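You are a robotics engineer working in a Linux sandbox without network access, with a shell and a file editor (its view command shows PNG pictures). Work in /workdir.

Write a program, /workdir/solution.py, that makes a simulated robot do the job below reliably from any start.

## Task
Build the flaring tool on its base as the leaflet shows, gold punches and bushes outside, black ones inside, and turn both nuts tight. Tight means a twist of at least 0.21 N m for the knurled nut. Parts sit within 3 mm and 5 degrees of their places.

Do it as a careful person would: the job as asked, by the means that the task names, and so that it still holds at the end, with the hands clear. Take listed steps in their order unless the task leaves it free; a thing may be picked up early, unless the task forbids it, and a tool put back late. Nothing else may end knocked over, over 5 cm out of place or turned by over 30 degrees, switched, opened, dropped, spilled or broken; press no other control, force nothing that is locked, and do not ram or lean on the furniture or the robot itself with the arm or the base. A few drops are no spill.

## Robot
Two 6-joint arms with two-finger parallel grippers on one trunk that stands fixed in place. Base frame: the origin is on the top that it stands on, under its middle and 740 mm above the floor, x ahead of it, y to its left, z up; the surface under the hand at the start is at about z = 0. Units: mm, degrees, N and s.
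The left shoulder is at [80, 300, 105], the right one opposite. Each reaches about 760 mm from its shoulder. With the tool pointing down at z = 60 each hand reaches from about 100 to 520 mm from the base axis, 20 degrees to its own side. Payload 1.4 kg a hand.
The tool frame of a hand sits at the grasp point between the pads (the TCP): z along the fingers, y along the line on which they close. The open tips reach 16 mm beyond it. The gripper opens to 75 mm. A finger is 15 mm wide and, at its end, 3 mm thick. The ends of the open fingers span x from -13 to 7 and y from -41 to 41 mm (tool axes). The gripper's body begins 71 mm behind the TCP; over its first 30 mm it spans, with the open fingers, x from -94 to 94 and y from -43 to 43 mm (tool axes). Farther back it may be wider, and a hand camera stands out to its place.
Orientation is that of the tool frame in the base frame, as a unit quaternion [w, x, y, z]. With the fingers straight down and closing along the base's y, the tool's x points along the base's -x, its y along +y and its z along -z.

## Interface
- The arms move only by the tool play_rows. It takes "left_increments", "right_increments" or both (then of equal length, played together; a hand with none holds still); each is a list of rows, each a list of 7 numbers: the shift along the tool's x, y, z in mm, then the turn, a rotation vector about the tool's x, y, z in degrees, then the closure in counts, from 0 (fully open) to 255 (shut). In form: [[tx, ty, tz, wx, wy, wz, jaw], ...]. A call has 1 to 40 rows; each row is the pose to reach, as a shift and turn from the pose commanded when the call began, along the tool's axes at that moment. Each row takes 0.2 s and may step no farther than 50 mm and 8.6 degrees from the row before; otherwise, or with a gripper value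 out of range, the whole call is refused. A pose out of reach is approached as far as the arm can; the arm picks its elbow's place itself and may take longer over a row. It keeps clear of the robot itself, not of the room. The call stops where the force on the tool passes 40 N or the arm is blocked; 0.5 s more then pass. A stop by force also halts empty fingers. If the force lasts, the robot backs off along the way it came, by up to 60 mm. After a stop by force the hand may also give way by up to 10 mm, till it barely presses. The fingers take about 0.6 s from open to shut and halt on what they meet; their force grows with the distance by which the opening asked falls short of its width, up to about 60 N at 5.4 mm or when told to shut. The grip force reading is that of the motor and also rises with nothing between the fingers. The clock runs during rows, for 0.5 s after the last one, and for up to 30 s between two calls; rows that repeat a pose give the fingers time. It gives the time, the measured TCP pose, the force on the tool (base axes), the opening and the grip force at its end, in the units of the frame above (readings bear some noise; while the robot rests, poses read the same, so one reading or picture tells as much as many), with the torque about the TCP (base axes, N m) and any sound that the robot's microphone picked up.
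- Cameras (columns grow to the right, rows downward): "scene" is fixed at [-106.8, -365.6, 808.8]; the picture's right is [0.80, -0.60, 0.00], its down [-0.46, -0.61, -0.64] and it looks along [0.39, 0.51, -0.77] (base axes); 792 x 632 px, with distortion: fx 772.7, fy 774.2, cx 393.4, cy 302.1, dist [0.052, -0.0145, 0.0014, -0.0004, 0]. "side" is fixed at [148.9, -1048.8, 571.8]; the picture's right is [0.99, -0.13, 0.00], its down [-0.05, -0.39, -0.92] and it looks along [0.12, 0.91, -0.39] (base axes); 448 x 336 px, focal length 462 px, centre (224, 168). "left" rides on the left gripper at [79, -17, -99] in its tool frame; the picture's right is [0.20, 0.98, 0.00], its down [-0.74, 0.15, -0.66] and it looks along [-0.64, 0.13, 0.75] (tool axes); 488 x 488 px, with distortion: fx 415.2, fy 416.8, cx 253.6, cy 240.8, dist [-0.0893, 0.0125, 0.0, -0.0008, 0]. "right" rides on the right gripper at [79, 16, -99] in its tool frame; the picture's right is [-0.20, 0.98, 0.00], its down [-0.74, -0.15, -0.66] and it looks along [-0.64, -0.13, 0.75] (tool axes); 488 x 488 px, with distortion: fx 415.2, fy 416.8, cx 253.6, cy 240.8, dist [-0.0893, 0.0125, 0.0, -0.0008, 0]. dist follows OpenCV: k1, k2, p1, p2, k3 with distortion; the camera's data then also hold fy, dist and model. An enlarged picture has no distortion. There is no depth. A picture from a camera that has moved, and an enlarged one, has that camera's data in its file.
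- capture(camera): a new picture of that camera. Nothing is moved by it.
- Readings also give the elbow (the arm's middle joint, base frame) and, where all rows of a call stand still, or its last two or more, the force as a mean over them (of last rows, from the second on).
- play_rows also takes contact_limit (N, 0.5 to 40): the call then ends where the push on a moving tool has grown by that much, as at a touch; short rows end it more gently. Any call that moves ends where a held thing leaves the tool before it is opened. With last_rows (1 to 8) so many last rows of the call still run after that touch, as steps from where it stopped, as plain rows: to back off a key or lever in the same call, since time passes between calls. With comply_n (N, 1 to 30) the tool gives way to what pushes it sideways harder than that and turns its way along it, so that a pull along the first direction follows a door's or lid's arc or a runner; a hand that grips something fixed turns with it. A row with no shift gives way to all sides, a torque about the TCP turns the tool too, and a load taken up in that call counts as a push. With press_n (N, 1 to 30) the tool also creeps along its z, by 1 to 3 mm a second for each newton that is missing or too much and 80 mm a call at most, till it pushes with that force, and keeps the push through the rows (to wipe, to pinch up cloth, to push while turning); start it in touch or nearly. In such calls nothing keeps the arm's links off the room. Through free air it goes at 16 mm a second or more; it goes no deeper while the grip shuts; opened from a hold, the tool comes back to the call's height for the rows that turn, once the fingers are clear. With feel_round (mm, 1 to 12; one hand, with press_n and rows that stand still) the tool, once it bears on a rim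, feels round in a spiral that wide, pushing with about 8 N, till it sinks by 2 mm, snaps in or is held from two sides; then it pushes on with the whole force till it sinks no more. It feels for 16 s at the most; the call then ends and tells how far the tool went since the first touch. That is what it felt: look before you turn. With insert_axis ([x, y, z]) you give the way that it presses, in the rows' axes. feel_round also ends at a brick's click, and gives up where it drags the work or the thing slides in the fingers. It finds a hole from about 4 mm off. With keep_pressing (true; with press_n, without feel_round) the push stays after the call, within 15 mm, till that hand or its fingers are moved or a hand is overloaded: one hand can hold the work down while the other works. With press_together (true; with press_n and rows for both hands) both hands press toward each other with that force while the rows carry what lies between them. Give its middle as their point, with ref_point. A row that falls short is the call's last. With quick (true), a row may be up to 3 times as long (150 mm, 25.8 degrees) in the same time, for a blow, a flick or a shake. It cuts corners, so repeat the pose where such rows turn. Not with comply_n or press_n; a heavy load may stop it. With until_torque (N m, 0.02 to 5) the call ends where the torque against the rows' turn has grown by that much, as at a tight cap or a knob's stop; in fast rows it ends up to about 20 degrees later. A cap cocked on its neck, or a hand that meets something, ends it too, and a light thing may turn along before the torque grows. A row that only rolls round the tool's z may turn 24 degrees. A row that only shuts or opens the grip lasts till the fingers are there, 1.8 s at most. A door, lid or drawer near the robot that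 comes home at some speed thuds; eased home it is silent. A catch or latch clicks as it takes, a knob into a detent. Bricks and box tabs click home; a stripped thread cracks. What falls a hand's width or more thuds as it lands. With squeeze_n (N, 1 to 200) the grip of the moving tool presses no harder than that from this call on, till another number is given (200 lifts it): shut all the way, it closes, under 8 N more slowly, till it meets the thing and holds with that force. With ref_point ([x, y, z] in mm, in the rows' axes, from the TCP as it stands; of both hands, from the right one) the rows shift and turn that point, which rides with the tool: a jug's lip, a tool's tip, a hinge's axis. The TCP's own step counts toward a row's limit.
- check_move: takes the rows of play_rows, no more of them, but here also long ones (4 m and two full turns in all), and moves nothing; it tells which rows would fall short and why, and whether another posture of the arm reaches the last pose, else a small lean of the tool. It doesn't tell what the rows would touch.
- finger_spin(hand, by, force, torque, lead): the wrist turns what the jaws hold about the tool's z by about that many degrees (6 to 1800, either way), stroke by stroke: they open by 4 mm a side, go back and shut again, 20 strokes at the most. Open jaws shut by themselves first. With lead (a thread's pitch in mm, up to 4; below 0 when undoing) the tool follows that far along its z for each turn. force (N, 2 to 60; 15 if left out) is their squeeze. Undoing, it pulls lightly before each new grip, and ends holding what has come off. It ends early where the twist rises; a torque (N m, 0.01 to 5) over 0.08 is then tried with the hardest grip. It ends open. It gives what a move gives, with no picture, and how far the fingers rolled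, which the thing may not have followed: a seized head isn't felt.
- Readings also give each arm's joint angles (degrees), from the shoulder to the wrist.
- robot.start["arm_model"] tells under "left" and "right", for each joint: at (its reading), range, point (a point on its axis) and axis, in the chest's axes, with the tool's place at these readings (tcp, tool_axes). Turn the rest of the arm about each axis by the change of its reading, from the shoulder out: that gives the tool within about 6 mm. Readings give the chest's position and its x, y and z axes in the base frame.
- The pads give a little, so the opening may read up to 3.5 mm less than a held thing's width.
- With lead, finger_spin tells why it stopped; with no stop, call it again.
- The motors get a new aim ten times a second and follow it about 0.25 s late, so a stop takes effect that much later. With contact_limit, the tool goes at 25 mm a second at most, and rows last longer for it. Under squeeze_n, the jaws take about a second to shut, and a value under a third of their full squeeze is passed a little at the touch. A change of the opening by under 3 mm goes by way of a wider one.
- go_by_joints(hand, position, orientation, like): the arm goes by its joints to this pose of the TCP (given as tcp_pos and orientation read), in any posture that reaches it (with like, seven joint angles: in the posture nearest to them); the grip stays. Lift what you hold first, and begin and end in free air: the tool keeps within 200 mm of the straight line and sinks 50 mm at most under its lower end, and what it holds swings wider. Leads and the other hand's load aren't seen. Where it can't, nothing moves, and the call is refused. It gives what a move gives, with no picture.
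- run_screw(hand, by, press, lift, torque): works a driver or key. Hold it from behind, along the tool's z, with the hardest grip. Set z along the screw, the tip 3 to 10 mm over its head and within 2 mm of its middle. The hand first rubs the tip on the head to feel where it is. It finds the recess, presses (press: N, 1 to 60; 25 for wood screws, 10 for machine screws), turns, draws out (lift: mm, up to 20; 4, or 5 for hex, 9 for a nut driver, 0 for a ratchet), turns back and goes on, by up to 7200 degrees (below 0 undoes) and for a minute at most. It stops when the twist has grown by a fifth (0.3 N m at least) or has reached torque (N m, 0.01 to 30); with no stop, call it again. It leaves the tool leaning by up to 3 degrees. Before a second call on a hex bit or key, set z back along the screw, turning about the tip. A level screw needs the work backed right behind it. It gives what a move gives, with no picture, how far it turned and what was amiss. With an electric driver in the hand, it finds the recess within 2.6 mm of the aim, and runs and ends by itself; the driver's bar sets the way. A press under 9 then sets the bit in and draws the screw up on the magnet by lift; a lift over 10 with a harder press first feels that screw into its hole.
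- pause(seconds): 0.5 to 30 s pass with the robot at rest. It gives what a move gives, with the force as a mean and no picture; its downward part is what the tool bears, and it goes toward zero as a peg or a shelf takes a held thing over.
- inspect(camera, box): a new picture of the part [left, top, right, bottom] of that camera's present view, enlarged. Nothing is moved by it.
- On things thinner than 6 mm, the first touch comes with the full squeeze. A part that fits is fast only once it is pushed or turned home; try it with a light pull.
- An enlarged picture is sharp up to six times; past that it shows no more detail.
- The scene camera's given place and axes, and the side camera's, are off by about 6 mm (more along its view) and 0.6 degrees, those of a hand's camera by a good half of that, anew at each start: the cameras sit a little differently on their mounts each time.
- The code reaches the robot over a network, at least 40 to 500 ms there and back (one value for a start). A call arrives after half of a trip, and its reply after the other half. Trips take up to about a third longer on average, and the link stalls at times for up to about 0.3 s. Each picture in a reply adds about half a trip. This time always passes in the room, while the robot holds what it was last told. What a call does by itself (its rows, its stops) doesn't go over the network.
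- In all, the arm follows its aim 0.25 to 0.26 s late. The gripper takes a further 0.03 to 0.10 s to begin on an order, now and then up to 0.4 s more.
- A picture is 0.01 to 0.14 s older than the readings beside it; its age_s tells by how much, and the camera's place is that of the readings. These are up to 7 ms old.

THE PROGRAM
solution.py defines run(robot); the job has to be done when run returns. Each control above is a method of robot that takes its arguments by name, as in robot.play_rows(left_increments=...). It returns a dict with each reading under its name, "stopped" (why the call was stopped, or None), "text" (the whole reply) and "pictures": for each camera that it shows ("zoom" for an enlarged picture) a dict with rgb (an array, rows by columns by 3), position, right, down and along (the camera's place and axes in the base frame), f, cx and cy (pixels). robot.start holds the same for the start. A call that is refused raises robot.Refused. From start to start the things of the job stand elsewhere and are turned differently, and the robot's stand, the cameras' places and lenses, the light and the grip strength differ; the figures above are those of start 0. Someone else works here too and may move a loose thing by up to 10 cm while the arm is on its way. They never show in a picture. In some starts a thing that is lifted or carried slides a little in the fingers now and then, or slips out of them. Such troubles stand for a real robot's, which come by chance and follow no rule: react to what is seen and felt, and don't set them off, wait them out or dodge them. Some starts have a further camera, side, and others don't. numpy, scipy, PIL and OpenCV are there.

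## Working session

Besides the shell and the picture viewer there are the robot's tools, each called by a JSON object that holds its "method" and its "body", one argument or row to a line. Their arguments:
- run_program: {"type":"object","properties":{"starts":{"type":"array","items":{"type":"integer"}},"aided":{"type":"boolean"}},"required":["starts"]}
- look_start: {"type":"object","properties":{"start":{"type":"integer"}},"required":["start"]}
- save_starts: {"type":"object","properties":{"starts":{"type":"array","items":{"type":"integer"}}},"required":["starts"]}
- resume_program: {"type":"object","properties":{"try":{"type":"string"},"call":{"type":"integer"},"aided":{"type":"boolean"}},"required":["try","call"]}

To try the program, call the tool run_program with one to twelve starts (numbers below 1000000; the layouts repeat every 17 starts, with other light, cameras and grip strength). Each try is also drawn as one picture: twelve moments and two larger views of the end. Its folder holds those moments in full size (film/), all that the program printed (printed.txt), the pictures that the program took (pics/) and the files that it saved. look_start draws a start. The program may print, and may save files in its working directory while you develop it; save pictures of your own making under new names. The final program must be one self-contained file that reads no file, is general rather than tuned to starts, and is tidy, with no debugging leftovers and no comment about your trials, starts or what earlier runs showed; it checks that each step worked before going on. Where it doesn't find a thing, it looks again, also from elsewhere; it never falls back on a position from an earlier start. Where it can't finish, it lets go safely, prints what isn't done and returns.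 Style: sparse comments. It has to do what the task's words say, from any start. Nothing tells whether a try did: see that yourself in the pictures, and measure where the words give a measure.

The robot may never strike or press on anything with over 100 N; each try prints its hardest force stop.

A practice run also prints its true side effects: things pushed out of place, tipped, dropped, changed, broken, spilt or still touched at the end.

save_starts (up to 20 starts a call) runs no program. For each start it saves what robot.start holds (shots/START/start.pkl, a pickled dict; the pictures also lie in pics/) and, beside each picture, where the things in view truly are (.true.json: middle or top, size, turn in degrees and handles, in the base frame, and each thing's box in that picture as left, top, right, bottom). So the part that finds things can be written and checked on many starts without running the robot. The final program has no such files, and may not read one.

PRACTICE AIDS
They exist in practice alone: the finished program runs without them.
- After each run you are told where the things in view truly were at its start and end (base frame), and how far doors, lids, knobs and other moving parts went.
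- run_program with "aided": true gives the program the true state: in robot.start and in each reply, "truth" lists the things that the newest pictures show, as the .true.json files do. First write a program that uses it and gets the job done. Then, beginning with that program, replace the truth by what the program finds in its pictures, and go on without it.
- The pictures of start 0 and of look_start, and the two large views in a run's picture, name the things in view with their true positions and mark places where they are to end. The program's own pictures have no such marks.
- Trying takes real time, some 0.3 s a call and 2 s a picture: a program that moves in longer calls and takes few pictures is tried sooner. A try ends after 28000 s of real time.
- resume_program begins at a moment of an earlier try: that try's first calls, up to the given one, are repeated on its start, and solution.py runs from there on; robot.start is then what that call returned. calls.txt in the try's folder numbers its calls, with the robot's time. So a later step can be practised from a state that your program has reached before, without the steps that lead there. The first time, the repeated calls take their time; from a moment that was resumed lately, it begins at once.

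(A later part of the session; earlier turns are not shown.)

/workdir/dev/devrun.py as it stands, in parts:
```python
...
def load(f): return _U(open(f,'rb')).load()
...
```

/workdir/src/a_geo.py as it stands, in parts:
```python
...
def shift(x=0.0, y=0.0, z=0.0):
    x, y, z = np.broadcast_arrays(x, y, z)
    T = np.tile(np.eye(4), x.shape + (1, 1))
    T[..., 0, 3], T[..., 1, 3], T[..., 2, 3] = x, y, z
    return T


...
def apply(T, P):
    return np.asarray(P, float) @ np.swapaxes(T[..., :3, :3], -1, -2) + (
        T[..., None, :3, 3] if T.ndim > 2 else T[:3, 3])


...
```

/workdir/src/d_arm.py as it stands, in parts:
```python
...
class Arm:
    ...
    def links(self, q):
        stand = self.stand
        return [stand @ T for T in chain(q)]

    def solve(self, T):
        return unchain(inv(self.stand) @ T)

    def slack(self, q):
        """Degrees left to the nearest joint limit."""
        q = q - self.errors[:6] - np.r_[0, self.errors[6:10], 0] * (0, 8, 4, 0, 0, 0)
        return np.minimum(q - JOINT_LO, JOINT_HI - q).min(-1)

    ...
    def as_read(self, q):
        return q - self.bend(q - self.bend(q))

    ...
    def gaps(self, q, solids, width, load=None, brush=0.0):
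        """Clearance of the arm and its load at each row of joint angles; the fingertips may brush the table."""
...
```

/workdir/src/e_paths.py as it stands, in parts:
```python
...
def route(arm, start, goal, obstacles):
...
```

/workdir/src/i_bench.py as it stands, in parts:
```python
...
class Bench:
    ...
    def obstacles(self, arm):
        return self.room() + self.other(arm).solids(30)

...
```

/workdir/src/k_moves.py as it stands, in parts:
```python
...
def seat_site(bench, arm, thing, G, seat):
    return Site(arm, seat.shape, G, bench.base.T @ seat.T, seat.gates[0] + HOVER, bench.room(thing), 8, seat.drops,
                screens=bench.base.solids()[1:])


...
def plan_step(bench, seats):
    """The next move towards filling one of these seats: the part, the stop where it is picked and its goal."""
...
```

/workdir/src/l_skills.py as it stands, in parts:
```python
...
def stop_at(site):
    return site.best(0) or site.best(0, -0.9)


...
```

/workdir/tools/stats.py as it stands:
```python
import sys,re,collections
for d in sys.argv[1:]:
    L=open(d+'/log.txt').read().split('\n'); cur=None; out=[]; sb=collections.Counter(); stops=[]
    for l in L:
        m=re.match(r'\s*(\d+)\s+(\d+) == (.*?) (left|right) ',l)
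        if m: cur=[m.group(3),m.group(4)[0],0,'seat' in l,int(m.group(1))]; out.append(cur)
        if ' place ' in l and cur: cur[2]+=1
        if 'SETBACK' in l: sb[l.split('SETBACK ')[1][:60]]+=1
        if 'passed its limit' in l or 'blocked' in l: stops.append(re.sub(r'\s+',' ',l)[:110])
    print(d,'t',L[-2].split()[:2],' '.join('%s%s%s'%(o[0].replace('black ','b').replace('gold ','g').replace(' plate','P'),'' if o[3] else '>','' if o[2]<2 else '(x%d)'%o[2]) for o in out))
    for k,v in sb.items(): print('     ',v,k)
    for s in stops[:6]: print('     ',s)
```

{"method": "run_program", "body": {
  "starts": [51,52,53,54,55,56,57,58]
}}

```text
start 51: the program ran to its end; ended at 2234 s after 1381 calls; force stops 0; side effects: none; picture: runs/031_start51/film.png
truly, at the start (base frame, mm): tool base middle [255.0, 111.0, 58.0], turned 150.0 degrees; die plate middle [218.0, -187.0, 7.0], turned -87.0 degrees; punch plate middle [448.0, 133.0, 7.0], turned -119.0 degrees; backing plate middle [509.0, -121.0, 26.0], turned -77.0 degrees; gold die bush middle [317.0, 458.0, 34.0], turned -90.0 degrees; gold punch middle [554.0, 218.0, 5.0], turned -71.0 degrees; black die bush middle [317.0, 354.0, 34.0], turned -90.0 degrees; black punch middle [231.0, 313.0, 5.0], turned -57.0 degrees; black die bush middle [317.0, 302.0, 34.0], turned -90.0 degrees; black punch middle [549.0, 372.0, 5.0], turned 14.0 degrees; gold die bush middle [317.0, 406.0, 34.0], turned -90.0 degrees; gold punch middle [339.0, 246.0, 5.0], turned -134.0 degrees; dowel pin middle [277.0, 246.0, 20.0], turned -29.0 degrees; brass collar middle [421.0, 406.0, 40.0], turned -90.0 degrees; die spring middle [473.0, 406.0, 54.0], turned -90.0 degrees; dowel pin middle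 [324.0, 510.0, 20.0], turned 60.0 degrees
truly, at the end (base frame, mm): tool base middle [205.0, 93.0, 58.0], turned 172.0 degrees; die plate middle [205.0, 93.0, 29.0], turned -8.0 degrees; punch plate middle [205.0, 93.0, 77.0], turned 172.0 degrees; backing plate middle [205.0, 93.0, 98.0], turned 172.0 degrees; gold die bush middle [173.0, 98.0, 35.0], turned -158.0 degrees; gold punch middle [238.0, 88.0, 74.0], turned 3.0 degrees; black die bush middle [195.0, 95.0, 35.0], turned -142.0 degrees; black die bush middle [216.0, 92.0, 35.0], turned -143.0 degrees; black punch middle [194.0, 94.0, 74.0], turned -31.0 degrees; gold die bush middle [238.0, 89.0, 35.0], turned -111.0 degrees; gold punch middle [172.0, 98.0, 74.0], turned -51.0 degrees; dowel pin middle [255.0, 86.0, 26.0], turned -99.0 degrees; brass collar middle [284.0, 82.0, 27.0], turned -143.0 degrees; die spring middle [126.0, 105.0, 51.0], turned -159.0 degrees; dowel pin middle [156.0, 101.0, 26.0], turned -130.0 degrees; brass collar middle [126.0, 105.0, 27.0], turned -38.0 degrees
Setback: the die plate is not where it was
Setback: the die plate is not where it was
Setback: the die plate is not where it was
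Setback: the die plate is not where it was
Setback: no free path for the left arm
Setback: no free path for the left arm
Setback: no free path for the left arm
Setback: no free path for the left arm
Done: the tool is built and both nuts are tight.

start 52: the program ran to its end; ended at 1879 s after 1061 calls; force stops 1, the hardest at 40 N; side effects: none; picture: runs/031_start52/film.png
truly, at the start (base frame, mm): tool base middle [467.0, -111.0, 58.0], turned -120.0 degrees; die plate middle [336.0, -173.0, 7.0], turned 95.0 degrees; punch plate middle [165.0, -409.0, 13.0], turned -106.0 degrees; backing plate middle [393.0, -467.0, 26.0], turned -112.0 degrees; gold die bush middle [317.0, 208.0, 34.0], turned -90.0 degrees; gold punch middle [224.0, 9.0, 5.0], turned 161.0 degrees; black die bush middle [317.0, 104.0, 34.0], turned -90.0 degrees; black punch middle [192.0, 135.0, 5.0], turned 92.0 degrees; black die bush middle [317.0, 52.0, 34.0], turned -90.0 degrees; black punch middle [134.0, -6.0, 5.0], turned 150.0 degrees; gold die bush middle [317.0, 156.0, 34.0], turned -90.0 degrees; gold punch middle [493.0, 312.0, 5.0], turned 143.0 degrees; dowel pin middle [267.0, 268.0, 20.0], turned 91.0 degrees; brass collar middle [421.0, 156.0, 40.0], turned -90.0 degrees; die spring middle [473.0, 156.0, 54.0], turned -90.0 degrees; dowel pin middle [263.0, 59.0, 20.0], turned -21.0 degrees
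truly, at the end (base frame, mm): tool base middle [210.0, -57.0, 58.0], turned 164.0 degrees; die plate middle [211.0, -57.0, 29.0], turned -16.0 degrees; punch plate middle [210.0, -57.0, 77.0], turned 164.0 degrees; backing plate middle [210.0, -57.0, 98.0], turned -16.0 degrees; dowel pin middle [162.0, -43.0, 26.0], turned 75.0 degrees; dowel pin middle [258.0, -71.0, 26.0], turned -36.0 degrees; knurled nut middle [287.0, -80.0, 110.0], turned -119.0 degrees; knurled nut middle [133.0, -34.0, 109.0], turned 92.0 degrees; tool plate rest middle [313.0, -435.0, 11.0], turned -112.0 degrees; tool parts block middle [395.0, 130.0, 21.0], turned -90.0 degrees
Setback: no free path for the right arm
Setback: no free path for the right arm
Done: the tool is built and both nuts are tight.

start 53: the program ran to its end; ended at 1006 s after 705 calls; force stops 0; side effects: none; picture: runs/031_start53/film.png
truly, at the start (base frame, mm): tool base middle [369.0, 121.0, 58.0], turned -90.0 degrees; die plate middle [318.0, -160.0, 17.0], turned 147.0 degrees; punch plate middle [455.0, -233.0, 29.0], turned -84.0 degrees; backing plate middle [540.0, -224.0, 26.0], turned -84.0 degrees; gold die bush middle [291.0, 474.0, 34.0], turned -82.0 degrees; gold punch middle [254.0, -7.0, 5.0], turned -137.0 degrees; black die bush middle [306.0, 371.0, 34.0], turned -82.0 degrees; black punch middle [635.0, 454.0, 5.0], turned 143.0 degrees; black die bush middle [313.0, 320.0, 34.0], turned -82.0 degrees; black punch middle [442.0, 217.0, 5.0], turned 12.0 degrees; gold die bush middle [298.0, 423.0, 34.0], turned -82.0 degrees; gold punch middle [239.0, 108.0, 5.0], turned -168.0 degrees; dowel pin middle [440.0, 261.0, 20.0], turned 117.0 degrees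; brass collar middle [401.0, 438.0, 40.0], turned -82.0 degrees; die spring middle [453.0, 445.0, 54.0], turned -82.0 degrees; dowel pin middle [491.0, 233.0, 20.0], turned -115.0 degrees
truly, at the end (base frame, mm): tool base middle [208.0, 76.0, 58.0], turned -149.0 degrees; die plate middle [318.0, -446.0, 7.0], turned 179.0 degrees; punch plate middle [455.0, -234.0, 29.0], turned -84.0 degrees; backing plate middle [540.0, -225.0, 26.0], turned -84.0 degrees; gold die bush middle [291.0, 474.0, 34.0], turned -82.0 degrees; gold punch middle [208.0, -56.0, 5.0], turned 152.0 degrees; black die bush middle [306.0, 371.0, 34.0], turned -82.0 degrees; black punch middle [635.0, 454.0, 5.0], turned 143.0 degrees; black die bush middle [313.0, 320.0, 34.0], turned -82.0 degrees; black punch middle [442.0, 217.0, 5.0], turned 12.0 degrees; gold die bush middle [298.0, 423.0, 34.0], turned -82.0 degrees; gold punch middle [124.0, -75.0, 5.0], turned -92.0 degrees; dowel pin middle [165.0, 50.0, 26.0], turned -2.0 degrees; brass collar middle [401.0, 438.0, 40.0], turned -82.0 degrees; die spring middle [453.0, 445.0, 54.0], turned -82.0 degrees; dowel pin middle [251.0, 101.0, 26.0], turned 6.0 degrees
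Setback: no free path for the right arm
Setback: no free path for the right arm
Setback: no free path for the right arm
Setback: no free path for the right arm
Setback: no free path for the right arm
Setback: no free path for the right arm
Setback: no free path for the right arm
Setback: no free path for the right arm
Setback: no free path for the right arm
Setback: no free path for the right arm
Not done (too many setbacks). Not fitted: die plate, black bush, black bush, gold bush, gold bush, collar, collar, spring, spring, punch plate, black punch, black punch, gold punch, gold punch, backing plate, nut, nut. Nuts not tight: 2.

start 54: the program ran to its end; ended at 4501 s after 2133 calls; force stops 0; side effects: none; picture: runs/031_start54/film.png
truly, at the start (base frame, mm): tool base middle [436.0, 155.0, 58.0], turned 75.0 degrees; die plate middle [190.0, -168.0, 7.0], turned -171.0 degrees; punch plate middle [178.0, 71.0, 7.0], turned 25.0 degrees; backing plate middle [459.0, -186.0, 26.0], turned -95.0 degrees; gold die bush middle [267.0, 508.0, 34.0], turned -90.0 degrees; gold punch middle [370.0, 288.0, 5.0], turned -93.0 degrees; black die bush middle [267.0, 404.0, 34.0], turned -90.0 degrees; black punch middle [282.0, 187.0, 5.0], turned -38.0 degrees; black die bush middle [267.0, 352.0, 34.0], turned -90.0 degrees; black punch middle [233.0, 175.0, 5.0], turned -166.0 degrees; gold die bush middle [267.0, 456.0, 34.0], turned -90.0 degrees; gold punch middle [484.0, 525.0, 5.0], turned -152.0 degrees; dowel pin middle [188.0, 420.0, 20.0], turned -2.0 degrees; brass collar middle [371.0, 456.0, 40.0], turned -90.0 degrees; die spring middle [423.0, 456.0, 54.0], turned -90.0 degrees; dowel pin middle [241.0, 271.0, 20.0],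 turned 165.0 degrees
truly, at the end (base frame, mm): tool base middle [232.0, 16.0, 58.0], turned 37.0 degrees; die plate middle [384.0, -446.0, 7.0], turned 150.0 degrees; punch plate middle [133.0, 148.0, 7.0], turned -120.0 degrees; backing plate middle [459.0, -186.0, 26.0], turned -95.0 degrees; gold die bush middle [267.0, 508.0, 34.0], turned -90.0 degrees; gold punch middle [370.0, 288.0, 5.0], turned -93.0 degrees; black die bush middle [267.0, 404.0, 34.0], turned -90.0 degrees; black punch middle [282.0, 187.0, 5.0], turned -38.0 degrees; black die bush middle [267.0, 352.0, 34.0], turned -90.0 degrees; black punch middle [233.0, 175.0, 5.0], turned -166.0 degrees; gold die bush middle [267.0, 456.0, 34.0], turned -90.0 degrees; gold punch middle [484.0, 525.0, 5.0], turned -152.0 degrees; dowel pin middle [272.0, 46.0, 26.0], turned 170.0 degrees; brass collar middle [371.0, 456.0, 40.0], turned -90.0 degrees; die spring middle [423.0, 456.0, 54.0], turned -90.0 degrees; dowel pin middle [192.0, -14.0, 26.0], turned 142.0 degrees
Setback: no free path for the right arm
Setback: the die plate is not where it was
Setback: cannot find the die plate
Setback: cannot find the die plate
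Setback: cannot find the die plate
Setback: cannot find the die plate
Setback: cannot find the die plate
Setback: cannot find the die plate
CRASH TimeoutError('dev cap')

start 55: the program ran to its end; ended at 1587 s after 998 calls; force stops 0; side effects: none; picture: runs/031_start55/film.png
truly, at the start (base frame, mm): tool base middle [433.0, -166.0, 58.0], turned -2.0 degrees; die plate middle [189.0, -256.0, 13.0], turned -140.0 degrees; punch plate middle [278.0, -426.0, 19.0], turned 178.0 degrees; backing plate middle [414.0, -377.0, 26.0], turned -94.0 degrees; gold die bush middle [240.0, 212.0, 34.0], turned -88.0 degrees; gold punch middle [484.0, 43.0, 5.0], turned -179.0 degrees; black die bush middle [245.0, 108.0, 34.0], turned -88.0 degrees; black punch middle [486.0, -9.0, 5.0], turned 40.0 degrees; black die bush middle [247.0, 56.0, 34.0], turned -88.0 degrees; black punch middle [360.0, 355.0, 5.0], turned 56.0 degrees; gold die bush middle [243.0, 160.0, 34.0], turned -88.0 degrees; gold punch middle [444.0, -61.0, 5.0], turned -14.0 degrees; dowel pin middle [264.0, 330.0, 20.0], turned -19.0 degrees; brass collar middle [346.0, 164.0, 40.0], turned -88.0 degrees; die spring middle [398.0, 166.0, 54.0], turned -88.0 degrees; dowel pin middle [394.0, -2.0, 20.0], turned -59.0 degrees
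truly, at the end (base frame, mm): tool base middle [219.0, -94.0, 58.0], turned -17.0 degrees; die plate middle [220.0, -94.0, 29.0], turned -17.0 degrees; punch plate middle [220.0, -94.0, 77.0], turned 163.0 degrees; backing plate middle [219.0, -94.0, 98.0], turned 163.0 degrees; gold punch middle [251.0, -104.0, 74.0], turned -34.0 degrees; black punch middle [209.0, -91.0, 74.0], turned 56.0 degrees; black punch middle [230.0, -97.0, 74.0], turned 8.0 degrees; gold punch middle [188.0, -84.0, 74.0], turned -179.0 degrees; dowel pin middle [172.0, -79.0, 26.0], turned -36.0 degrees; brass collar middle [143.0, -71.0, 27.0], turned -137.0 degrees; die spring middle [296.0, -118.0, 51.0], turned -122.0 degrees; brass collar middle [296.0, -118.0, 27.0], turned -107.0 degrees; die spring middle [143.0, -70.0, 51.0], turned -137.0 degrees; knurled nut middle [296.0, -118.0, 111.0], turned 169.0 degrees; knurled nut middle [143.0, -71.0, 109.0], turned -66.0 degrees; tool plate rest middle [328.0, -370.0, 11.0], turned -94.0 degrees
Done: the tool is built and both nuts are tight.

start 56: the program ran to its end; ended at 1780 s after 1161 calls; force stops 0; side effects: none; picture: runs/031_start56/film.png
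truly, at the start (base frame, mm): tool base middle [280.0, 42.0, 58.0], turned 177.0 degrees; die plate middle [286.0, -196.0, 7.0], turned 89.0 degrees; punch plate middle [399.0, -349.0, 29.0], turned -109.0 degrees; backing plate middle [481.0, -376.0, 26.0], turned -109.0 degrees; gold die bush middle [335.0, 347.0, 34.0], turned -90.0 degrees; gold punch middle [605.0, 444.0, 5.0], turned -145.0 degrees; black die bush middle [334.0, 243.0, 34.0], turned -90.0 degrees; black punch middle [136.0, 94.0, 5.0], turned -44.0 degrees; black die bush middle [334.0, 191.0, 34.0], turned -90.0 degrees; black punch middle [221.0, 197.0, 5.0], turned -127.0 degrees; gold die bush middle [334.0, 295.0, 34.0], turned -90.0 degrees; gold punch middle [557.0, 266.0, 5.0], turned -63.0 degrees; dowel pin middle [405.0, 136.0, 20.0], turned -83.0 degrees; brass collar middle [438.0, 294.0, 40.0], turned -90.0 degrees; die spring middle [490.0, 294.0, 54.0], turned -90.0 degrees; dowel pin middle [542.0, 334.0, 20.0], turned 133.0 degrees
truly, at the end (base frame, mm): tool base middle [197.0, 10.0, 58.0], turned 141.0 degrees; die plate middle [197.0, 10.0, 29.0], turned 141.0 degrees; punch plate middle [197.0, 9.0, 77.0], turned -39.0 degrees; backing plate middle [197.0, 10.0, 98.0], turned -39.0 degrees; black punch middle [205.0, 2.0, 74.0], turned -5.0 degrees; black punch middle [189.0, 16.0, 74.0], turned 22.0 degrees; dowel pin middle [158.0, 41.0, 26.0], turned -151.0 degrees; brass collar middle [259.0, -40.0, 27.0], turned -145.0 degrees; die spring middle [259.0, -41.0, 51.0], turned -159.0 degrees; brass collar middle [135.0, 60.0, 27.0], turned -144.0 degrees; die spring middle [135.0, 60.0, 51.0], turned -144.0 degrees; knurled nut middle [259.0, -41.0, 110.0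], turned 105.0 degrees; knurled nut middle [135.0, 60.0, 110.0], turned -143.0 degrees; tool plate rest middle [399.0, -349.0, 11.0], turned -109.0 degrees; tool parts block middle [412.0, 268.0, 21.0], turned -90.0 degrees
Setback: no free path for the right arm
Setback: the die plate is not where it was
Setback: the black punch cannot be fitted as it is held
Done: the tool is built and both nuts are tight.

start 57: the program ran to its end; ended at 1598 s after 1110 calls; force stops 0; side effects: none; picture: runs/031_start57/film.png
truly, at the start (base frame, mm): tool base middle [314.0, 98.0, 58.0], turned -102.0 degrees; die plate middle [247.0, -341.0, 15.0], turned 138.0 degrees; punch plate middle [378.0, -262.0, 29.0], turned -78.0 degrees; backing plate middle [462.0, -245.0, 26.0], turned -78.0 degrees; gold die bush middle [267.0, 408.0, 34.0], turned -90.0 degrees; gold punch middle [267.0, -106.0, 5.0], turned 79.0 degrees; black die bush middle [267.0, 304.0, 34.0], turned -90.0 degrees; black punch middle [468.0, 190.0, 5.0], turned -59.0 degrees; black die bush middle [267.0, 252.0, 34.0], turned -90.0 degrees; black punch middle [172.0, 102.0, 5.0], turned -6.0 degrees; gold die bush middle [267.0, 356.0, 34.0], turned -90.0 degrees; gold punch middle [440.0, 55.0, 5.0], turned 62.0 degrees; dowel pin middle [459.0, 468.0, 20.0], turned -150.0 degrees; brass collar middle [371.0, 356.0, 40.0], turned -90.0 degrees; die spring middle [423.0, 356.0, 54.0], turned -90.0 degrees; dowel pin middle [195.0, 256.0, 20.0], turned 136.0 degrees
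truly, at the end (base frame, mm): tool base middle [268.0, 70.0, 58.0], turned -124.0 degrees; die plate middle [268.0, 70.0, 29.0], turned -124.0 degrees; punch plate middle [268.0, 70.0, 77.0], turned 56.0 degrees; backing plate middle [268.0, 70.0, 98.0], turned 56.0 degrees; black punch middle [274.0, 79.0, 74.0], turned -156.0 degrees; brass collar middle [312.0, 137.0, 27.0], turned -124.0 degrees; die spring middle [312.0, 137.0, 51.0], turned -139.0 degrees; dowel pin middle [296.0, 112.0, 26.0], turned 13.0 degrees; brass collar middle [223.0, 4.0, 27.0], turned 71.0 degrees; die spring middle [223.0, 4.0, 51.0], turned -168.0 degrees; knurled nut middle [223.0, 4.0, 119.0], turned 57.0 degrees; knurled nut middle [427.0, 267.0, 46.0], turned -88.0 degrees; tool parts block middle [345.0, 330.0, 21.0], turned -90.0 degrees; tool plate rest middle [378.0, -262.0, 11.0], turned -78.0 degrees
Setback: the nut did not come up
Setback: the nut is not where it was
Setback: the nut is not where it was
Setback: the nut is not where it was
Setback: the nut is not where it was
Setback: the nut is not where it was
Setback: the nut is not where it was
Setback: the nut is not where it was
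Setback: the nut is not where it was
Setback: the nut is not where it was
Not done (too many setbacks). Not fitted: nut. Nuts not tight: 2.

start 58: the program ran to its end; ended at 1379 s after 1025 calls; force stops 0; side effects: ft punch3 is still touched; picture: runs/031_start58/film.png
truly, at the start (base frame, mm): tool base middle [457.0, 64.0, 58.0], turned 100.0 degrees; die plate middle [275.0, -226.0, 13.0], turned -108.0 degrees; punch plate middle [430.0, -221.0, 29.0], turned -90.0 degrees; backing plate middle [516.0, -220.0, 26.0], turned -90.0 degrees; gold die bush middle [317.0, 458.0, 34.0], turned -90.0 degrees; gold punch middle [351.0, 148.0, 5.0], turned -88.0 degrees; black die bush middle [317.0, 354.0, 34.0], turned -90.0 degrees; black punch middle [482.0, 239.0, 5.0], turned 134.0 degrees; black die bush middle [317.0, 302.0, 34.0], turned -90.0 degrees; black punch middle [300.0, 191.0, 5.0], turned 176.0 degrees; gold die bush middle [317.0, 406.0, 34.0], turned -90.0 degrees; gold punch middle [124.0, 378.0, 5.0], turned -77.0 degrees; dowel pin middle [393.0, 499.0, 20.0], turned -114.0 degrees; brass collar middle [421.0, 406.0, 40.0], turned -90.0 degrees; die spring middle [473.0, 406.0, 54.0], turned -90.0 degrees; dowel pin middle [264.0, 510.0, 20.0], turned -141.0 degrees
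truly, at the end (base frame, mm): tool base middle [231.0, 55.0, 58.0], turned -160.0 degrees; die plate middle [231.0, 55.0, 29.0], turned -160.0 degrees; punch plate middle [231.0, 55.0, 77.0], turned -160.0 degrees; backing plate middle [516.0, -220.0, 26.0], turned -90.0 degrees; gold die bush middle [200.0, 44.0, 35.0], turned -131.0 degrees; gold punch middle [262.0, 66.0, 74.0], turned -21.0 degrees; black die bush middle [221.0, 52.0, 35.0], turned -130.0 degrees; black punch middle [221.0, 51.0, 74.0], turned -171.0 degrees; black die bush middle [242.0, 59.0, 35.0], turned -130.0 degrees; black punch middle [242.0, 59.0, 74.0], turned -18.0 degrees; gold die bush middle [262.0, 66.0, 35.0], turned -85.0 degrees; gold punch middle [122.0, 375.0, 15.0], turned -85.0 degrees; brass collar middle [155.0, 28.0, 27.0], turned -176.0 degrees; die spring middle [155.0, 28.0, 51.0], turned -176.0 degrees; dowel pin middle [278.0, 72.0, 26.0], turned -62.0 degrees; brass collar middle [306.0, 82.0, 27.0], turned -150.0 degrees
Setback: no free path for the right arm
Setback: no free path for the right arm
Setback: no free path for the right arm
Setback: the gold punch cannot be fitted as it is held
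Setback: the gold punch did not come up
Setback: no free path for the left arm
Setback: no free path for the left arm
Setback: no free path for the left arm
Setback: no free path for the left arm
Setback: no free path for the left arm
Setback: no free path for the left arm
Setback: no free path for the left arm
Setback: no free path for the left arm
Not done (too many setbacks). Not fitted: gold punch, backing plate, nut, nut. Nuts not tight: 2.
While leaving: no free path for the left arm
While leaving: no free path for the left arm
While leaving: no free path for the left arm
```

```bash
cd /workdir; cp -r src old/src_031; python3 tools/stats.py runs/031*
```

```text
runs/031_start51 t ['3844', '2233'] drag> dowel dowel dieP dieP dieP dieP dieP dieP bbush bbush gbush gbush collar collar spring spring punchP bpunch(x2) gpunch bpunch(x2) gpunch(x3) backingP nut nut
      4 the die plate is not where it was
      4 no free path for the left arm
runs/031_start52 t ['2943', '1879'] dieP> bpunch> gpunch> drag> drag> dowel dowel dieP dieP dieP bbush bbush gbush gbush collar collar spring spring punchP bpunch(x2) bpunch gpunch gpunch backingP nut nut
      2 no free path for the right arm
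      1289 1089 STOP play_rows 667 stopped in row 1 (left hand): the force on the tool passed its limit at 40 N (the
runs/031_start53 t ['1201', '1006'] gpunch> gpunch> drag> dowel dowel dieP dieP dieP dieP dieP dieP dieP dieP dieP dieP
      10 no free path for the right arm
runs/031_start54 t ['4200', '4500'] punchP> drag> dowel dowel dieP
      1 no free path for the right arm
      1 the die plate is not where it was
      6 cannot find the die plate
runs/031_start55 t ['2966', '1587'] drag> dowel dowel dieP bbush bbush gbush gbush collar collar spring spring punchP gpunch(x3) gpunch(x3) bpunch bpunch(x4) backingP nut nut
runs/031_start56 t ['3014', '1780'] bpunch> drag> drag> dowel dowel dieP dieP dieP bbush bbush gbush gbush collar collar spring spring punchP gpunch gpunch(x4) bpunch(x2) bpunch bpunch backingP nut nut(x2)
      1 no free path for the right arm
      1 the die plate is not where it was
      1 the black punch cannot be fitted as it is held
runs/031_start57 t ['2076', '1597'] drag> drag> dowel dowel dieP bbush bbush gbush gbush collar collar spring spring punchP bpunch(x3) bpunch gpunch gpunch backingP nut nut nut nut nut nut nut nut nut nut nut
      1 the nut did not come up
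      9 the nut is not where it was
runs/031_start58 t ['1994', '1378'] gpunch> drag> drag> dowel dowel dieP dieP dieP dieP bbush bbush gbush gbush collar collar spring spring punchP bpunch(x3) gpunch gpunch(x3) bpunch> bpunch(x4) gpunch>
      3 no free path for the right arm
      1 the gold punch cannot be fitted as it is held
      1 the gold punch did not come up
      8 no free path for the left arm
```

View /workdir/runs/031_start55/film.png

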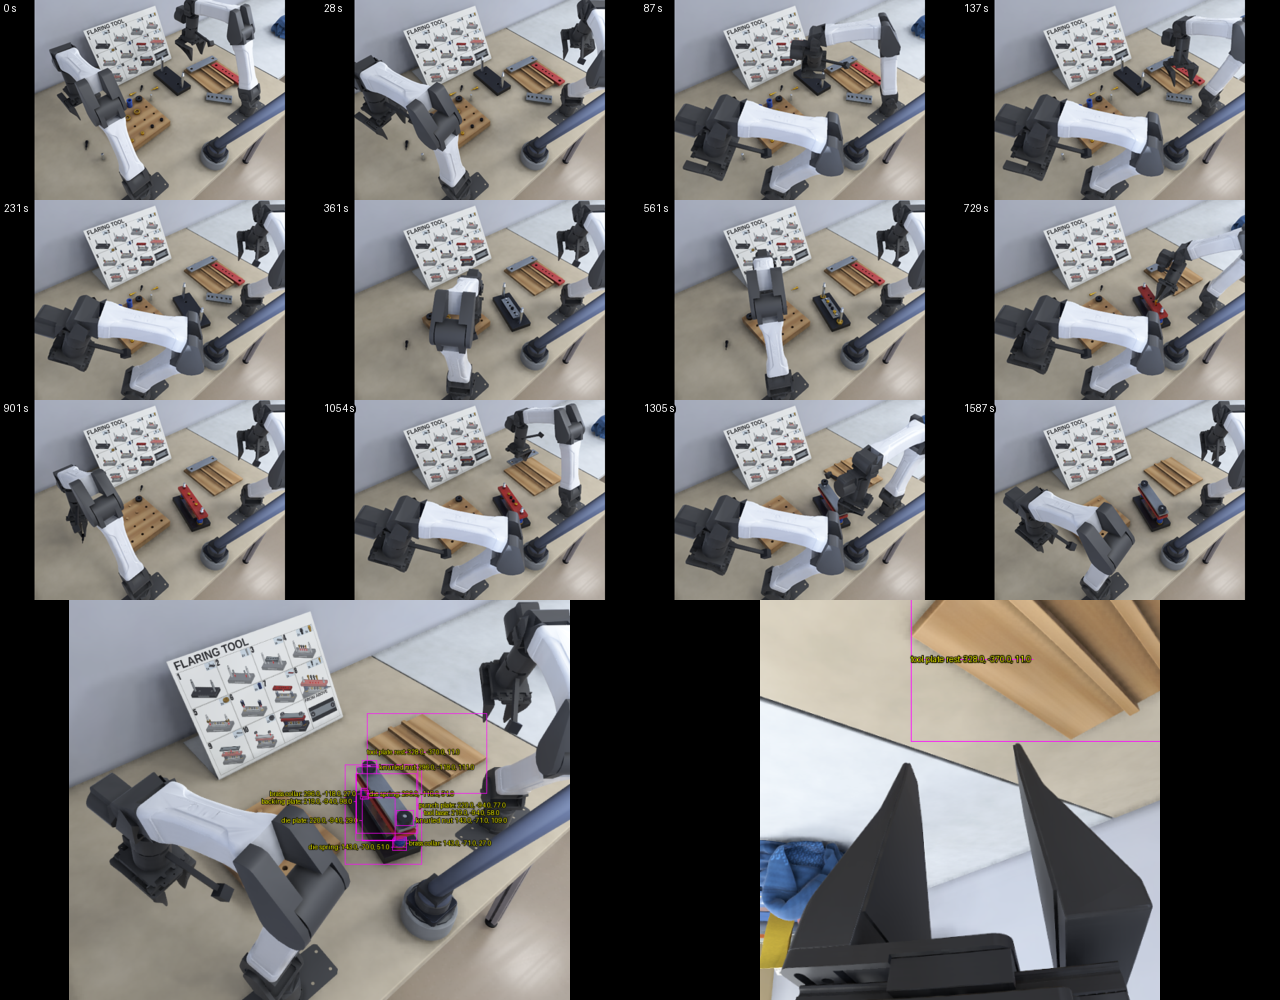

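```bash
cd /workdir; grep -n -A40 "== die plate" runs/031_start53/log.txt | head -90
```

```text
272: 384  339 == die plate right [ 325.6 -160.1   17.3] seat 2 [-0. -0.  7. -0. 15.  0.]
273- 387  342    fit#184 die plate     sup 0.84 sc 0.49 n 404 [ 1.2 -0.6  1.4  0.2  0.3 -0.1] [0.3 0.3 0.4]
274- 389  344    fit#186 die plate     sup 0.87 sc 0.48 n 469 [ 0.6  0.  -0.5  0.1  0.1 -0.1] [0.2 0.2 0.2]
275- 391  347   at [ 0.3 -0.1  0.2 -0.  -0.1 -0. ]
276- 395  350   grip 39.9
277- 398  352    fit#192 die plate     sup 0.81 sc 0.41 n 483 [-0.3 -0.2  1.  -0.1 -0.7 -0.5] [0.1 0.1 0.2]
278- 398  352   place 4.2351827626984075 4.0 [67.  28.7 88.  51.8  7.6 36.2]
279- 400  352 SETBACK no free path for the right arm
280- 406  357    fit#196 die plate     sup 0.81 sc 0.42 n 485 [-0.2 -0.1  0.3  0.1 -0.2  0. ] [0.1 0.1 0.2]
281- 412  361    fit#198 die plate     sup 0.80 sc 0.40 n 483 [ 0.   0.1  0.1 -0.4  0.4  0.2] [0.1 0.1 0.2]
282- 417  366    STOP play_rows 200 stopped in row 5 (right hand): the force on the tool changed by as much as was asked; the commanded pose now lies on the row's line, as far along as the tool got
283- 463  394    fit#231 base          sup 0.88 sc 0.54 n 289 [ 0.8  1.2 -0.1 -0.   0.   0.2] [0.5 0.3 1. ]
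284- 463  394    fit#231 board         sup 0.91 sc 0.47 n 656 [-0.2 -0.1  0.2  0.  -0.  -0.1] [0.4 0.4 0.9]
285- 463  394 checkpoint 231
286- 467  398    fit#233 die plate     sup 0.76 sc 0.45 n 350 [ 0.1  2.4  1.   0.4  1.  -1. ] [0.3 0.4 0.7]
287- 472  406    fit#235 die plate     sup 0.69 sc 0.34 n 352 [ 0.7  0.8 -0.4 -1.1  0.1  0.4] [0.2 0.2 0.8]
288: 473  406 == die plate right [ 329.4 -446.2    7.6] seat 2 [-14.5  -0.   14.4   0.   15.   -0. ]
289- 476  410    fit#237 die plate     sup 0.70 sc 0.38 n 749 [ 0.5 -1.1  0.9 -0.1 -0.2 -0.3] [0.2 0.1 0.3]
290- 478  412    fit#239 die plate     sup 0.70 sc 0.36 n 788 [ 0.1 -0.2 -0.4  0.  -0.2 -0. ] [0.2 0.1 0.2]
291- 481  416   at [-0.3  0.1 -0.6 -0.1 -0.3 -0. ]
292- 484  419   grip 39.5
293- 487  421    fit#246 die plate     sup 0.72 sc 0.37 n 726 [ 0.1 -0.1  0.4 -0.5 -0.2 -0. ] [0.1 0.1 0.2]
294- 487  421   place 2.2393100657478224 0.0 [68.6 25.8 91.4 51.4  8.5 37.3]
295- 488  421 SETBACK no free path for the right arm
296- 494  426    fit#250 die plate     sup 0.79 sc 0.41 n 726 [ 0.2  0.1 -0.1 -0.3  0.1 -0. ] [0.1 0.1 0.2]
297- 497  429    fit#252 die plate     sup 0.78 sc 0.40 n 726 [-0.1  0.   0.1 -0.3 -0.1  0.1] [0.1 0.1 0.2]
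298- 549  462    fit#287 base          sup 0.88 sc 0.54 n 289 [ 0.8  1.2 -0.1  0.   0.   0.2] [0.5 0.3 1. ]
299- 549  462    fit#287 board         sup 0.91 sc 0.47 n 656 [-0.2 -0.1  0.2  0.  -0.  -0.1] [0.4 0.4 0.9]
300- 549  462 checkpoint 287
301- 553  467    fit#289 die plate     sup 0.62 sc 0.33 n 347 [-0.8  0.7  1.3 -0.5 -0.2  0.2] [0.2 0.3 1. ]
302- 559  475    fit#291 die plate     sup 0.80 sc 0.43 n 351 [-1.   0.7  0.  -1.6  1.1 -0.1] [0.3 0.4 0.7]
303: 559  475 == die plate right [ 403.1 -447.4    8.3] seat 2 [-0.   0.  10.5  0.  15.  -0. ]
304- 562  479    fit#293 die plate     sup 0.75 sc 0.40 n 420 [ 1.  -2.1  0.1  0.2  0.1 -0.3] [0.4 0.3 0.6]
305- 564  481    fit#295 die plate     sup 0.73 sc 0.39 n 474 [ 1.  -0.5 -1.2  0.  -0.2 -0.1] [0.2 0.2 0.3]
306- 568  487   at [ 0.7  1.5 -1.1 -0.4 -0.1  0.1]
307- 570  490   grip 39.5
308- 573  492    fit#304 die plate     sup 0.74 sc 0.38 n 482 [ 1.3 -0.2  0.3 -0.6  0.1  0. ] [0.2 0.1 0.2]
309- 573  492   place 2.2953202074062053 0.0 [67.5 28.2 87.9 52.1  8.5 36. ]
310- 574  492 SETBACK no free path for the right arm
311- 579  497    fit#308 die plate     sup 0.79 sc 0.39 n 480 [ 0.1  0.  -0.1 -0.4  0.1  0.1] [0.2 0.1 0.2]
312- 583  500    fit#310 die plate     sup 0.77 sc 0.42 n 480 [ 0.1  0.  -0.1 -0.2  0.1  0. ] [0.1 0.1 0.2]
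313- 587  505    STOP play_rows 312 stopped in row 5 (right hand): the force on the tool changed by as much as was asked; the commanded pose now lies on the row's line, as far along as the tool got
314- 630  533    fit#343 base          sup 0.88 sc 0.54 n 289 [ 0.8  1.2 -0.1  0.   0.   0.2] [0.5 0.3 1. ]
315- 630  533    fit#343 board         sup 0.91 sc 0.47 n 656 [-0.2 -0.1  0.2  0.  -0.  -0.1] [0.4 0.4 0.9]
316- 630  533 checkpoint 343
317- 633  537    fit#345 die plate     sup 0.73 sc 0.41 n 350 [-1.1  0.1  1.1  0.8  0.1  0.1] [0.2 0.5 0.8]
318- 639  545    fit#347 die plate     sup 0.57 sc 0.29 n 348 [-0.2  0.9  0.8  0.4  0.5 -0.3] [0.2 0.3 0.8]
319: 639  545 == die plate right [ 375.9 -447.5    8.9] seat 2 [ 0.   0.  10.5  0.  20.  -0. ]
320- 643  549    fit#349 die plate     sup 0.84 sc 0.45 n 403 [ 0.7 -1.2 -0.8  0.1 -0.2 -0.2] [0.4 0.1 0.5]
321- 645  551    fit#351 die plate     sup 0.75 sc 0.39 n 459 [-0.3 -0.5  0.2  0.1 -0.2 -0.1] [0.3 0.1 0.3]
322- 649  558   at [-0.2  0.7 -0.9  0.  -0.1  0. ]
323- 652  561   grip 39.9
324- 657  563    fit#360 die plate     sup 0.73 sc 0.40 n 469 [-0.  -0.1  1.  -0.4 -0.1 -0.3] [0.2 0.1 0.2]
325- 657  563   place 2.304550469526909 0.0 [68.7 24.4 93.8 46.1 11.5 36.9]
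326- 658  563 SETBACK no free path for the right arm
327- 665  568    fit#364 die plate     sup 0.76 sc 0.41 n 470 [-0.1 -0.   0.2 -0.  -0.1  0. ] [0.2 0.1 0.2]
328- 667  570    fit#366 die plate     sup 0.70 sc 0.38 n 468 [ 0.2  0.1 -0.3  0.1  0.1 -0. ] [0.2 0.1 0.2]
329- 673  575    STOP play_rows 368 stopped in row 5 (right hand): the force on the tool changed by as much as was asked; the commanded pose now lies on the row's line, as far along as the tool got
330- 717  603    fit#399 base          sup 0.88 sc 0.54 n 289 [ 0.8  1.2 -0.1  0.   0.   0.2] [0.5 0.3 1. ]
331- 717  603    fit#399 board         sup 0.91 sc 0.47 n 656 [-0.2 -0.1  0.2  0.  -0.  -0.1] [0.4 0.4 0.9]
332- 717  603 checkpoint 399
333- 721  607    fit#401 die plate     sup 0.75 sc 0.41 n 350 [-0.9  0.9  1.   0.5 -0.2  0.2] [0.2 0.5 0.7]
334- 726  615    fit#403 die plate     sup 0.62 sc 0.34 n 348 [-0.1  0.5 -0.  -0.5  0.  -0. ] [0.2 0.3 0.8]
335: 726  615 == die plate right [ 353.5 -446.2    8. ] seat 2 [14.1 -0.   5.4 -0.  20.  -0. ]
336- 730  619    fit#405 die plate     sup 0.87 sc 0.47 n 348 [ 0.9 -2.1 -0.3  0.1  0.1 -0.6] [0.4 0.1 0.5]
337- 732  621    fit#407 die plate     sup 0.80 sc 0.42 n 403 [ 0.7  0.9 -0.2  0.1  0.1  0. ] [0.4 0.1 0.3]
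338- 736  627   at [-0.6  0.5 -1.   0.  -0.   0.1]
339- 740  630   grip 39.9
340- 743  632    fit#416 die plate     sup 0.74 sc 0.40 n 633 [ 0.7  0.1  0.4 -0.1  0.1  0.9] [0.2 0.1 0.2]
341- 743  632   place 2.2752099925314817 0.0 [67.4 27.  90.1 46.7 11.  34.3]
342- 744  632 SETBACK no free path for the right arm
343- 752  637    fit#420 die plate     sup 0.75 sc 0.40 n 633 [ 0.  -0.  -0.  -0.3  0.   0.1] [0.2 0.1 0.2]
344- 756  640    fit#422 die plate     sup 0.72 sc 0.38 n 632 [-0.   0.   0.  -0.4 -0.1  0.1] [0.2 0.1 0.2]
345- 763  645    STOP play_rows 424 stopped in row 5 (right hand): the force on the tool changed by as much as was asked; the commanded pose now lies on the row's line, as far along as the tool got
346- 807  673    fit#455 base          sup 0.89 sc 0.54 n 289 [ 0.8  1.2 -0.1 -0.   0.   0.2] [0.5 0.3 1. ]
347- 807  673    fit#455 board         sup 0.90 sc 0.47 n 656 [-0.2 -0.1  0.2  0.  -0.  -0.1] [0.4 0.4 0.9]
348- 807  673 checkpoint 455
349- 811  677    fit#457 die plate     sup 0.73 sc 0.41 n 352 [-1.2  0.3  0.7  1.  -0.2  0.6] [0.2 0.5 0.7]
350- 816  684    fit#459 die plate     sup 0.61 sc 0.29 n 349 [-0.2  1.4  1.1  0.8  0.4 -0.2] [0.2 0.3 0.8]
351: 816  684 == die plate right [ 401.8 -446.8    8.8] seat 2 [14.5  0.   6.6  0.  15.   0. ]
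352- 820  689    fit#461 die plate     sup 0.85 sc 0.46 n 355 [ 0.3 -2.3 -0.4  0.  -0.1 -0.5] [0.4 0.1 0.5]
353- 822  691    fit#463 die plate     sup 0.82 sc 0.43 n 395 [-0.  -0.3 -0.3  0.  -0.1 -0. ] [0.4 0.1 0.4]
354- 826  697   at [ 0.4 -0.1 -1.1  0.1  0.2 -0.1]
355- 829  700   grip 39.9
356- 832  702    fit#472 die plate     sup 0.74 sc 0.41 n 646 [-0.4  0.1  1.5 -0.1 -0.2  0.8] [0.2 0.1 0.2]
357- 832  702   place 2.355120112939042 0.0 [66.1 30.7 84.  53.3  7.7 33.9]
358- 834  702 SETBACK no free path for the right arm
359- 840  708    fit#476 die plate     sup 0.77 sc 0.43 n 646 [-0.1 -0.   0.1 -0.1 -0.   0. ] [0.1 0.1 0.2]
360- 845  711    fit#478 die plate     sup 0.77 sc 0.42 n 646 [ 0.1 -0.  -0.   0.  -0.  -0. ] [0.2 0.1 0.2]
361- 851  716    STOP play_rows 480 stopped in row 5 (right hand): the force on the tool changed by as much as was asked; the commanded pose now lies on the row's line, as far along as the tool got
```

```bash
cd /workdir; grep -n -E "nuts|stroke|== nut" runs/031_start55/log.txt | cut -c1-200; grep -E "nuts" runs/031_start5[126]/log.txt
```

```text
698:1668 1077 == nut left [402.5  57.4  43. ] seat 2 [-0. -0. 11.  0. 20.  0.]
714:1723 1114 == nut left [398.3 213.4  43. ] seat 2 [ 0. -0. 11. -0. 30.  0.]
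732:1838 1171   stroke [139.1 -70.8 113.4] 245 None
735:1898 1192   stroke [139.  -71.  112.4] 245 None
738:1958 1213   stroke [138.9 -71.2 111.3] 245 None
741:2020 1234   stroke [138.6 -70.9 110.5] 245 None
744:2068 1254   stroke [138.5 -70.7 109.6] 245 None
747:2118 1274   stroke [139.2 -70.7 108.6] 245 None
750:2165 1296   stroke [139.2 -70.8 107.2] 245 None
753:2226 1316   stroke [138.1 -70.6 106.5] 245 None
756:2284 1336   stroke [139.1 -71.1 105.4] 245 None
759:2346 1356   stroke [139.2 -70.8 104.3] 245 None
761:2359 1367   nuts [(np.float64(103.1), False), (np.float64(111.0), False)]
765:2430 1383   stroke [ 292.6 -121.1  111.1] 240 None
768:2501 1404   stroke [ 292.8 -121.6  110.5] 240 None
771:2562 1425   stroke [ 292.5 -121.1  109.3] 240 None
774:2627 1448   stroke [ 292.6 -121.3  108.4] 240 None
777:2682 1468   stroke [ 292.6 -121.6  107.2] 240 None
780:2737 1489   stroke [ 292.5 -121.1  106.6] 239 None
783:2801 1514   stroke [ 292.8 -121.4  105.3] 239 None
787:2868 1536   stroke [ 292.6 -121.4  104.4] 157 stopped in row 23 (right hand): the torque grew by the amoun
791:2903 1550   stroke [ 292.9 -121.5  103.6] 8 stopped in row 6 (right hand): the torque grew by the amount
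792:2908 1554   nuts [(np.float64(103.1), False), (np.float64(103.6), True)]
797:2932 1563   stroke [139.1 -70.6 102.9] 2 stopped in row 3 (right hand): the torque grew by the amount
801:2953 1571   stroke [139.1 -70.9 103.1] 0 stopped in row 3 (right hand): the torque grew by the amount
802:2958 1575   nuts [(np.float64(103.1), True), (np.float64(103.6), True)]
runs/031_start51/log.txt:2896 1941   nuts [(np.float64(102.8), False), (np.float64(111.0), False)]
runs/031_start51/log.txt:3700 2171   nuts [(np.float64(102.8), False), (np.float64(101.7), False)]
runs/031_start51/log.txt:3779 2201   nuts [(np.float64(102.8), True), (np.float64(101.7), False)]
runs/031_start51/log.txt:3838 2225   nuts [(np.float64(102.8), True), (np.float64(101.6), True)]
runs/031_start52/log.txt:2257 1600   nuts [(np.float64(103.0), False), (np.float64(111.0), False)]
runs/031_start52/log.txt:2887 1846   nuts [(np.float64(103.0), False), (np.float64(103.3), True)]
runs/031_start52/log.txt:2934 1868   nuts [(np.float64(103.2), True), (np.float64(103.3), True)]
runs/031_start56/log.txt:2202 1464   nuts [(np.float64(102.9), False), (np.float64(111.0), False)]
runs/031_start56/log.txt:2809 1683   nuts [(np.float64(102.9), False), (np.float64(101.9), False)]
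runs/031_start56/log.txt:2956 1741   nuts [(np.float64(101.7), True), (np.float64(101.9), False)]
runs/031_start56/log.txt:3007 1771   nuts [(np.float64(101.7), True), (np.float64(101.8), True)]
```

```bash
cd /workdir; cat > dev/t_route.py <<'E'
from benches import *
from m_main import *
b=load('/workdir/runs/%s/state/%s.pkl'%(sys.argv[1],sys.argv[2]))
for a in b.arms: a.read=a.rest.copy()
seats=[s for s in next(st for st in b.steps if any(not s.thing for s in st)) if not s.thing]
thing,stop,goal=plan_step(b,seats); arm=stop.arm
arm.read=arm.as_read(arm.solve(shift(z=stop.rise)@stop.tool)); arm.held=thing; thing.on=arm; arm.grasp=inv(stop.tool)@stop.part
arm.reply=dict(arm.reply); arm.reply[arm.name+'_width']=thing.shape.width
arm.load=np.c_[apply(arm.grasp, thing.shape.spheres[:, :3]), thing.shape.spheres[:, 3]]
s2=stop_at(seat_site(b,arm,thing,arm.grasp[None],goal)); g=arm.solve(shift(z=s2.rise)@s2.tool)
obs=b.obstacles(arm)
print(arm.q,g,s2.rise)
for name,z in (('obs',obs),('blanket',[BLANKET])):
    print(name,arm.gaps(np.array([arm.q,g]),z,arm.width,arm.load))
    for up in (0,10,20,35,60,80,130):
        q=arm.solve(shift(z=up)@arm.links(g)[-1]); print('   up',up,arm.slack(q),arm.gaps(q[None],z,arm.width,arm.load))
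try: print(route(arm,arm.q,g,obs))
except Trouble as e: print(e)
E
cd dev; python3 t_route.py 031_start53 231
```

```text
[-28.9   2.  116.3  47.6   0.4   1. ] [68.5 24.  86.5 57.6  8.2 37. ] 34.0
obs [12.   9.5]
   up 0 27.697902213320894 [9.5]
   up 10 25.513938010954526 [11.]
   up 20 23.299744712426936 [11.]
   up 35 19.91275212083505 [11.]
   up 60 14.04385502820233 [12.]
   up 80 9.066840459916719 [12.]
   up 130 -5.676194494625577 [12.]
blanket [ 7.5 12. ]
   up 0 27.697902213320894 [12.]
   up 10 25.513938010954526 [12.]
   up 20 23.299744712426936 [12.]
   up 35 19.91275212083505 [12.]
   up 60 14.04385502820233 [12.]
   up 80 9.066840459916719 [12.]
   up 130 -5.676194494625577 [12.]
no free path for the right arm
```

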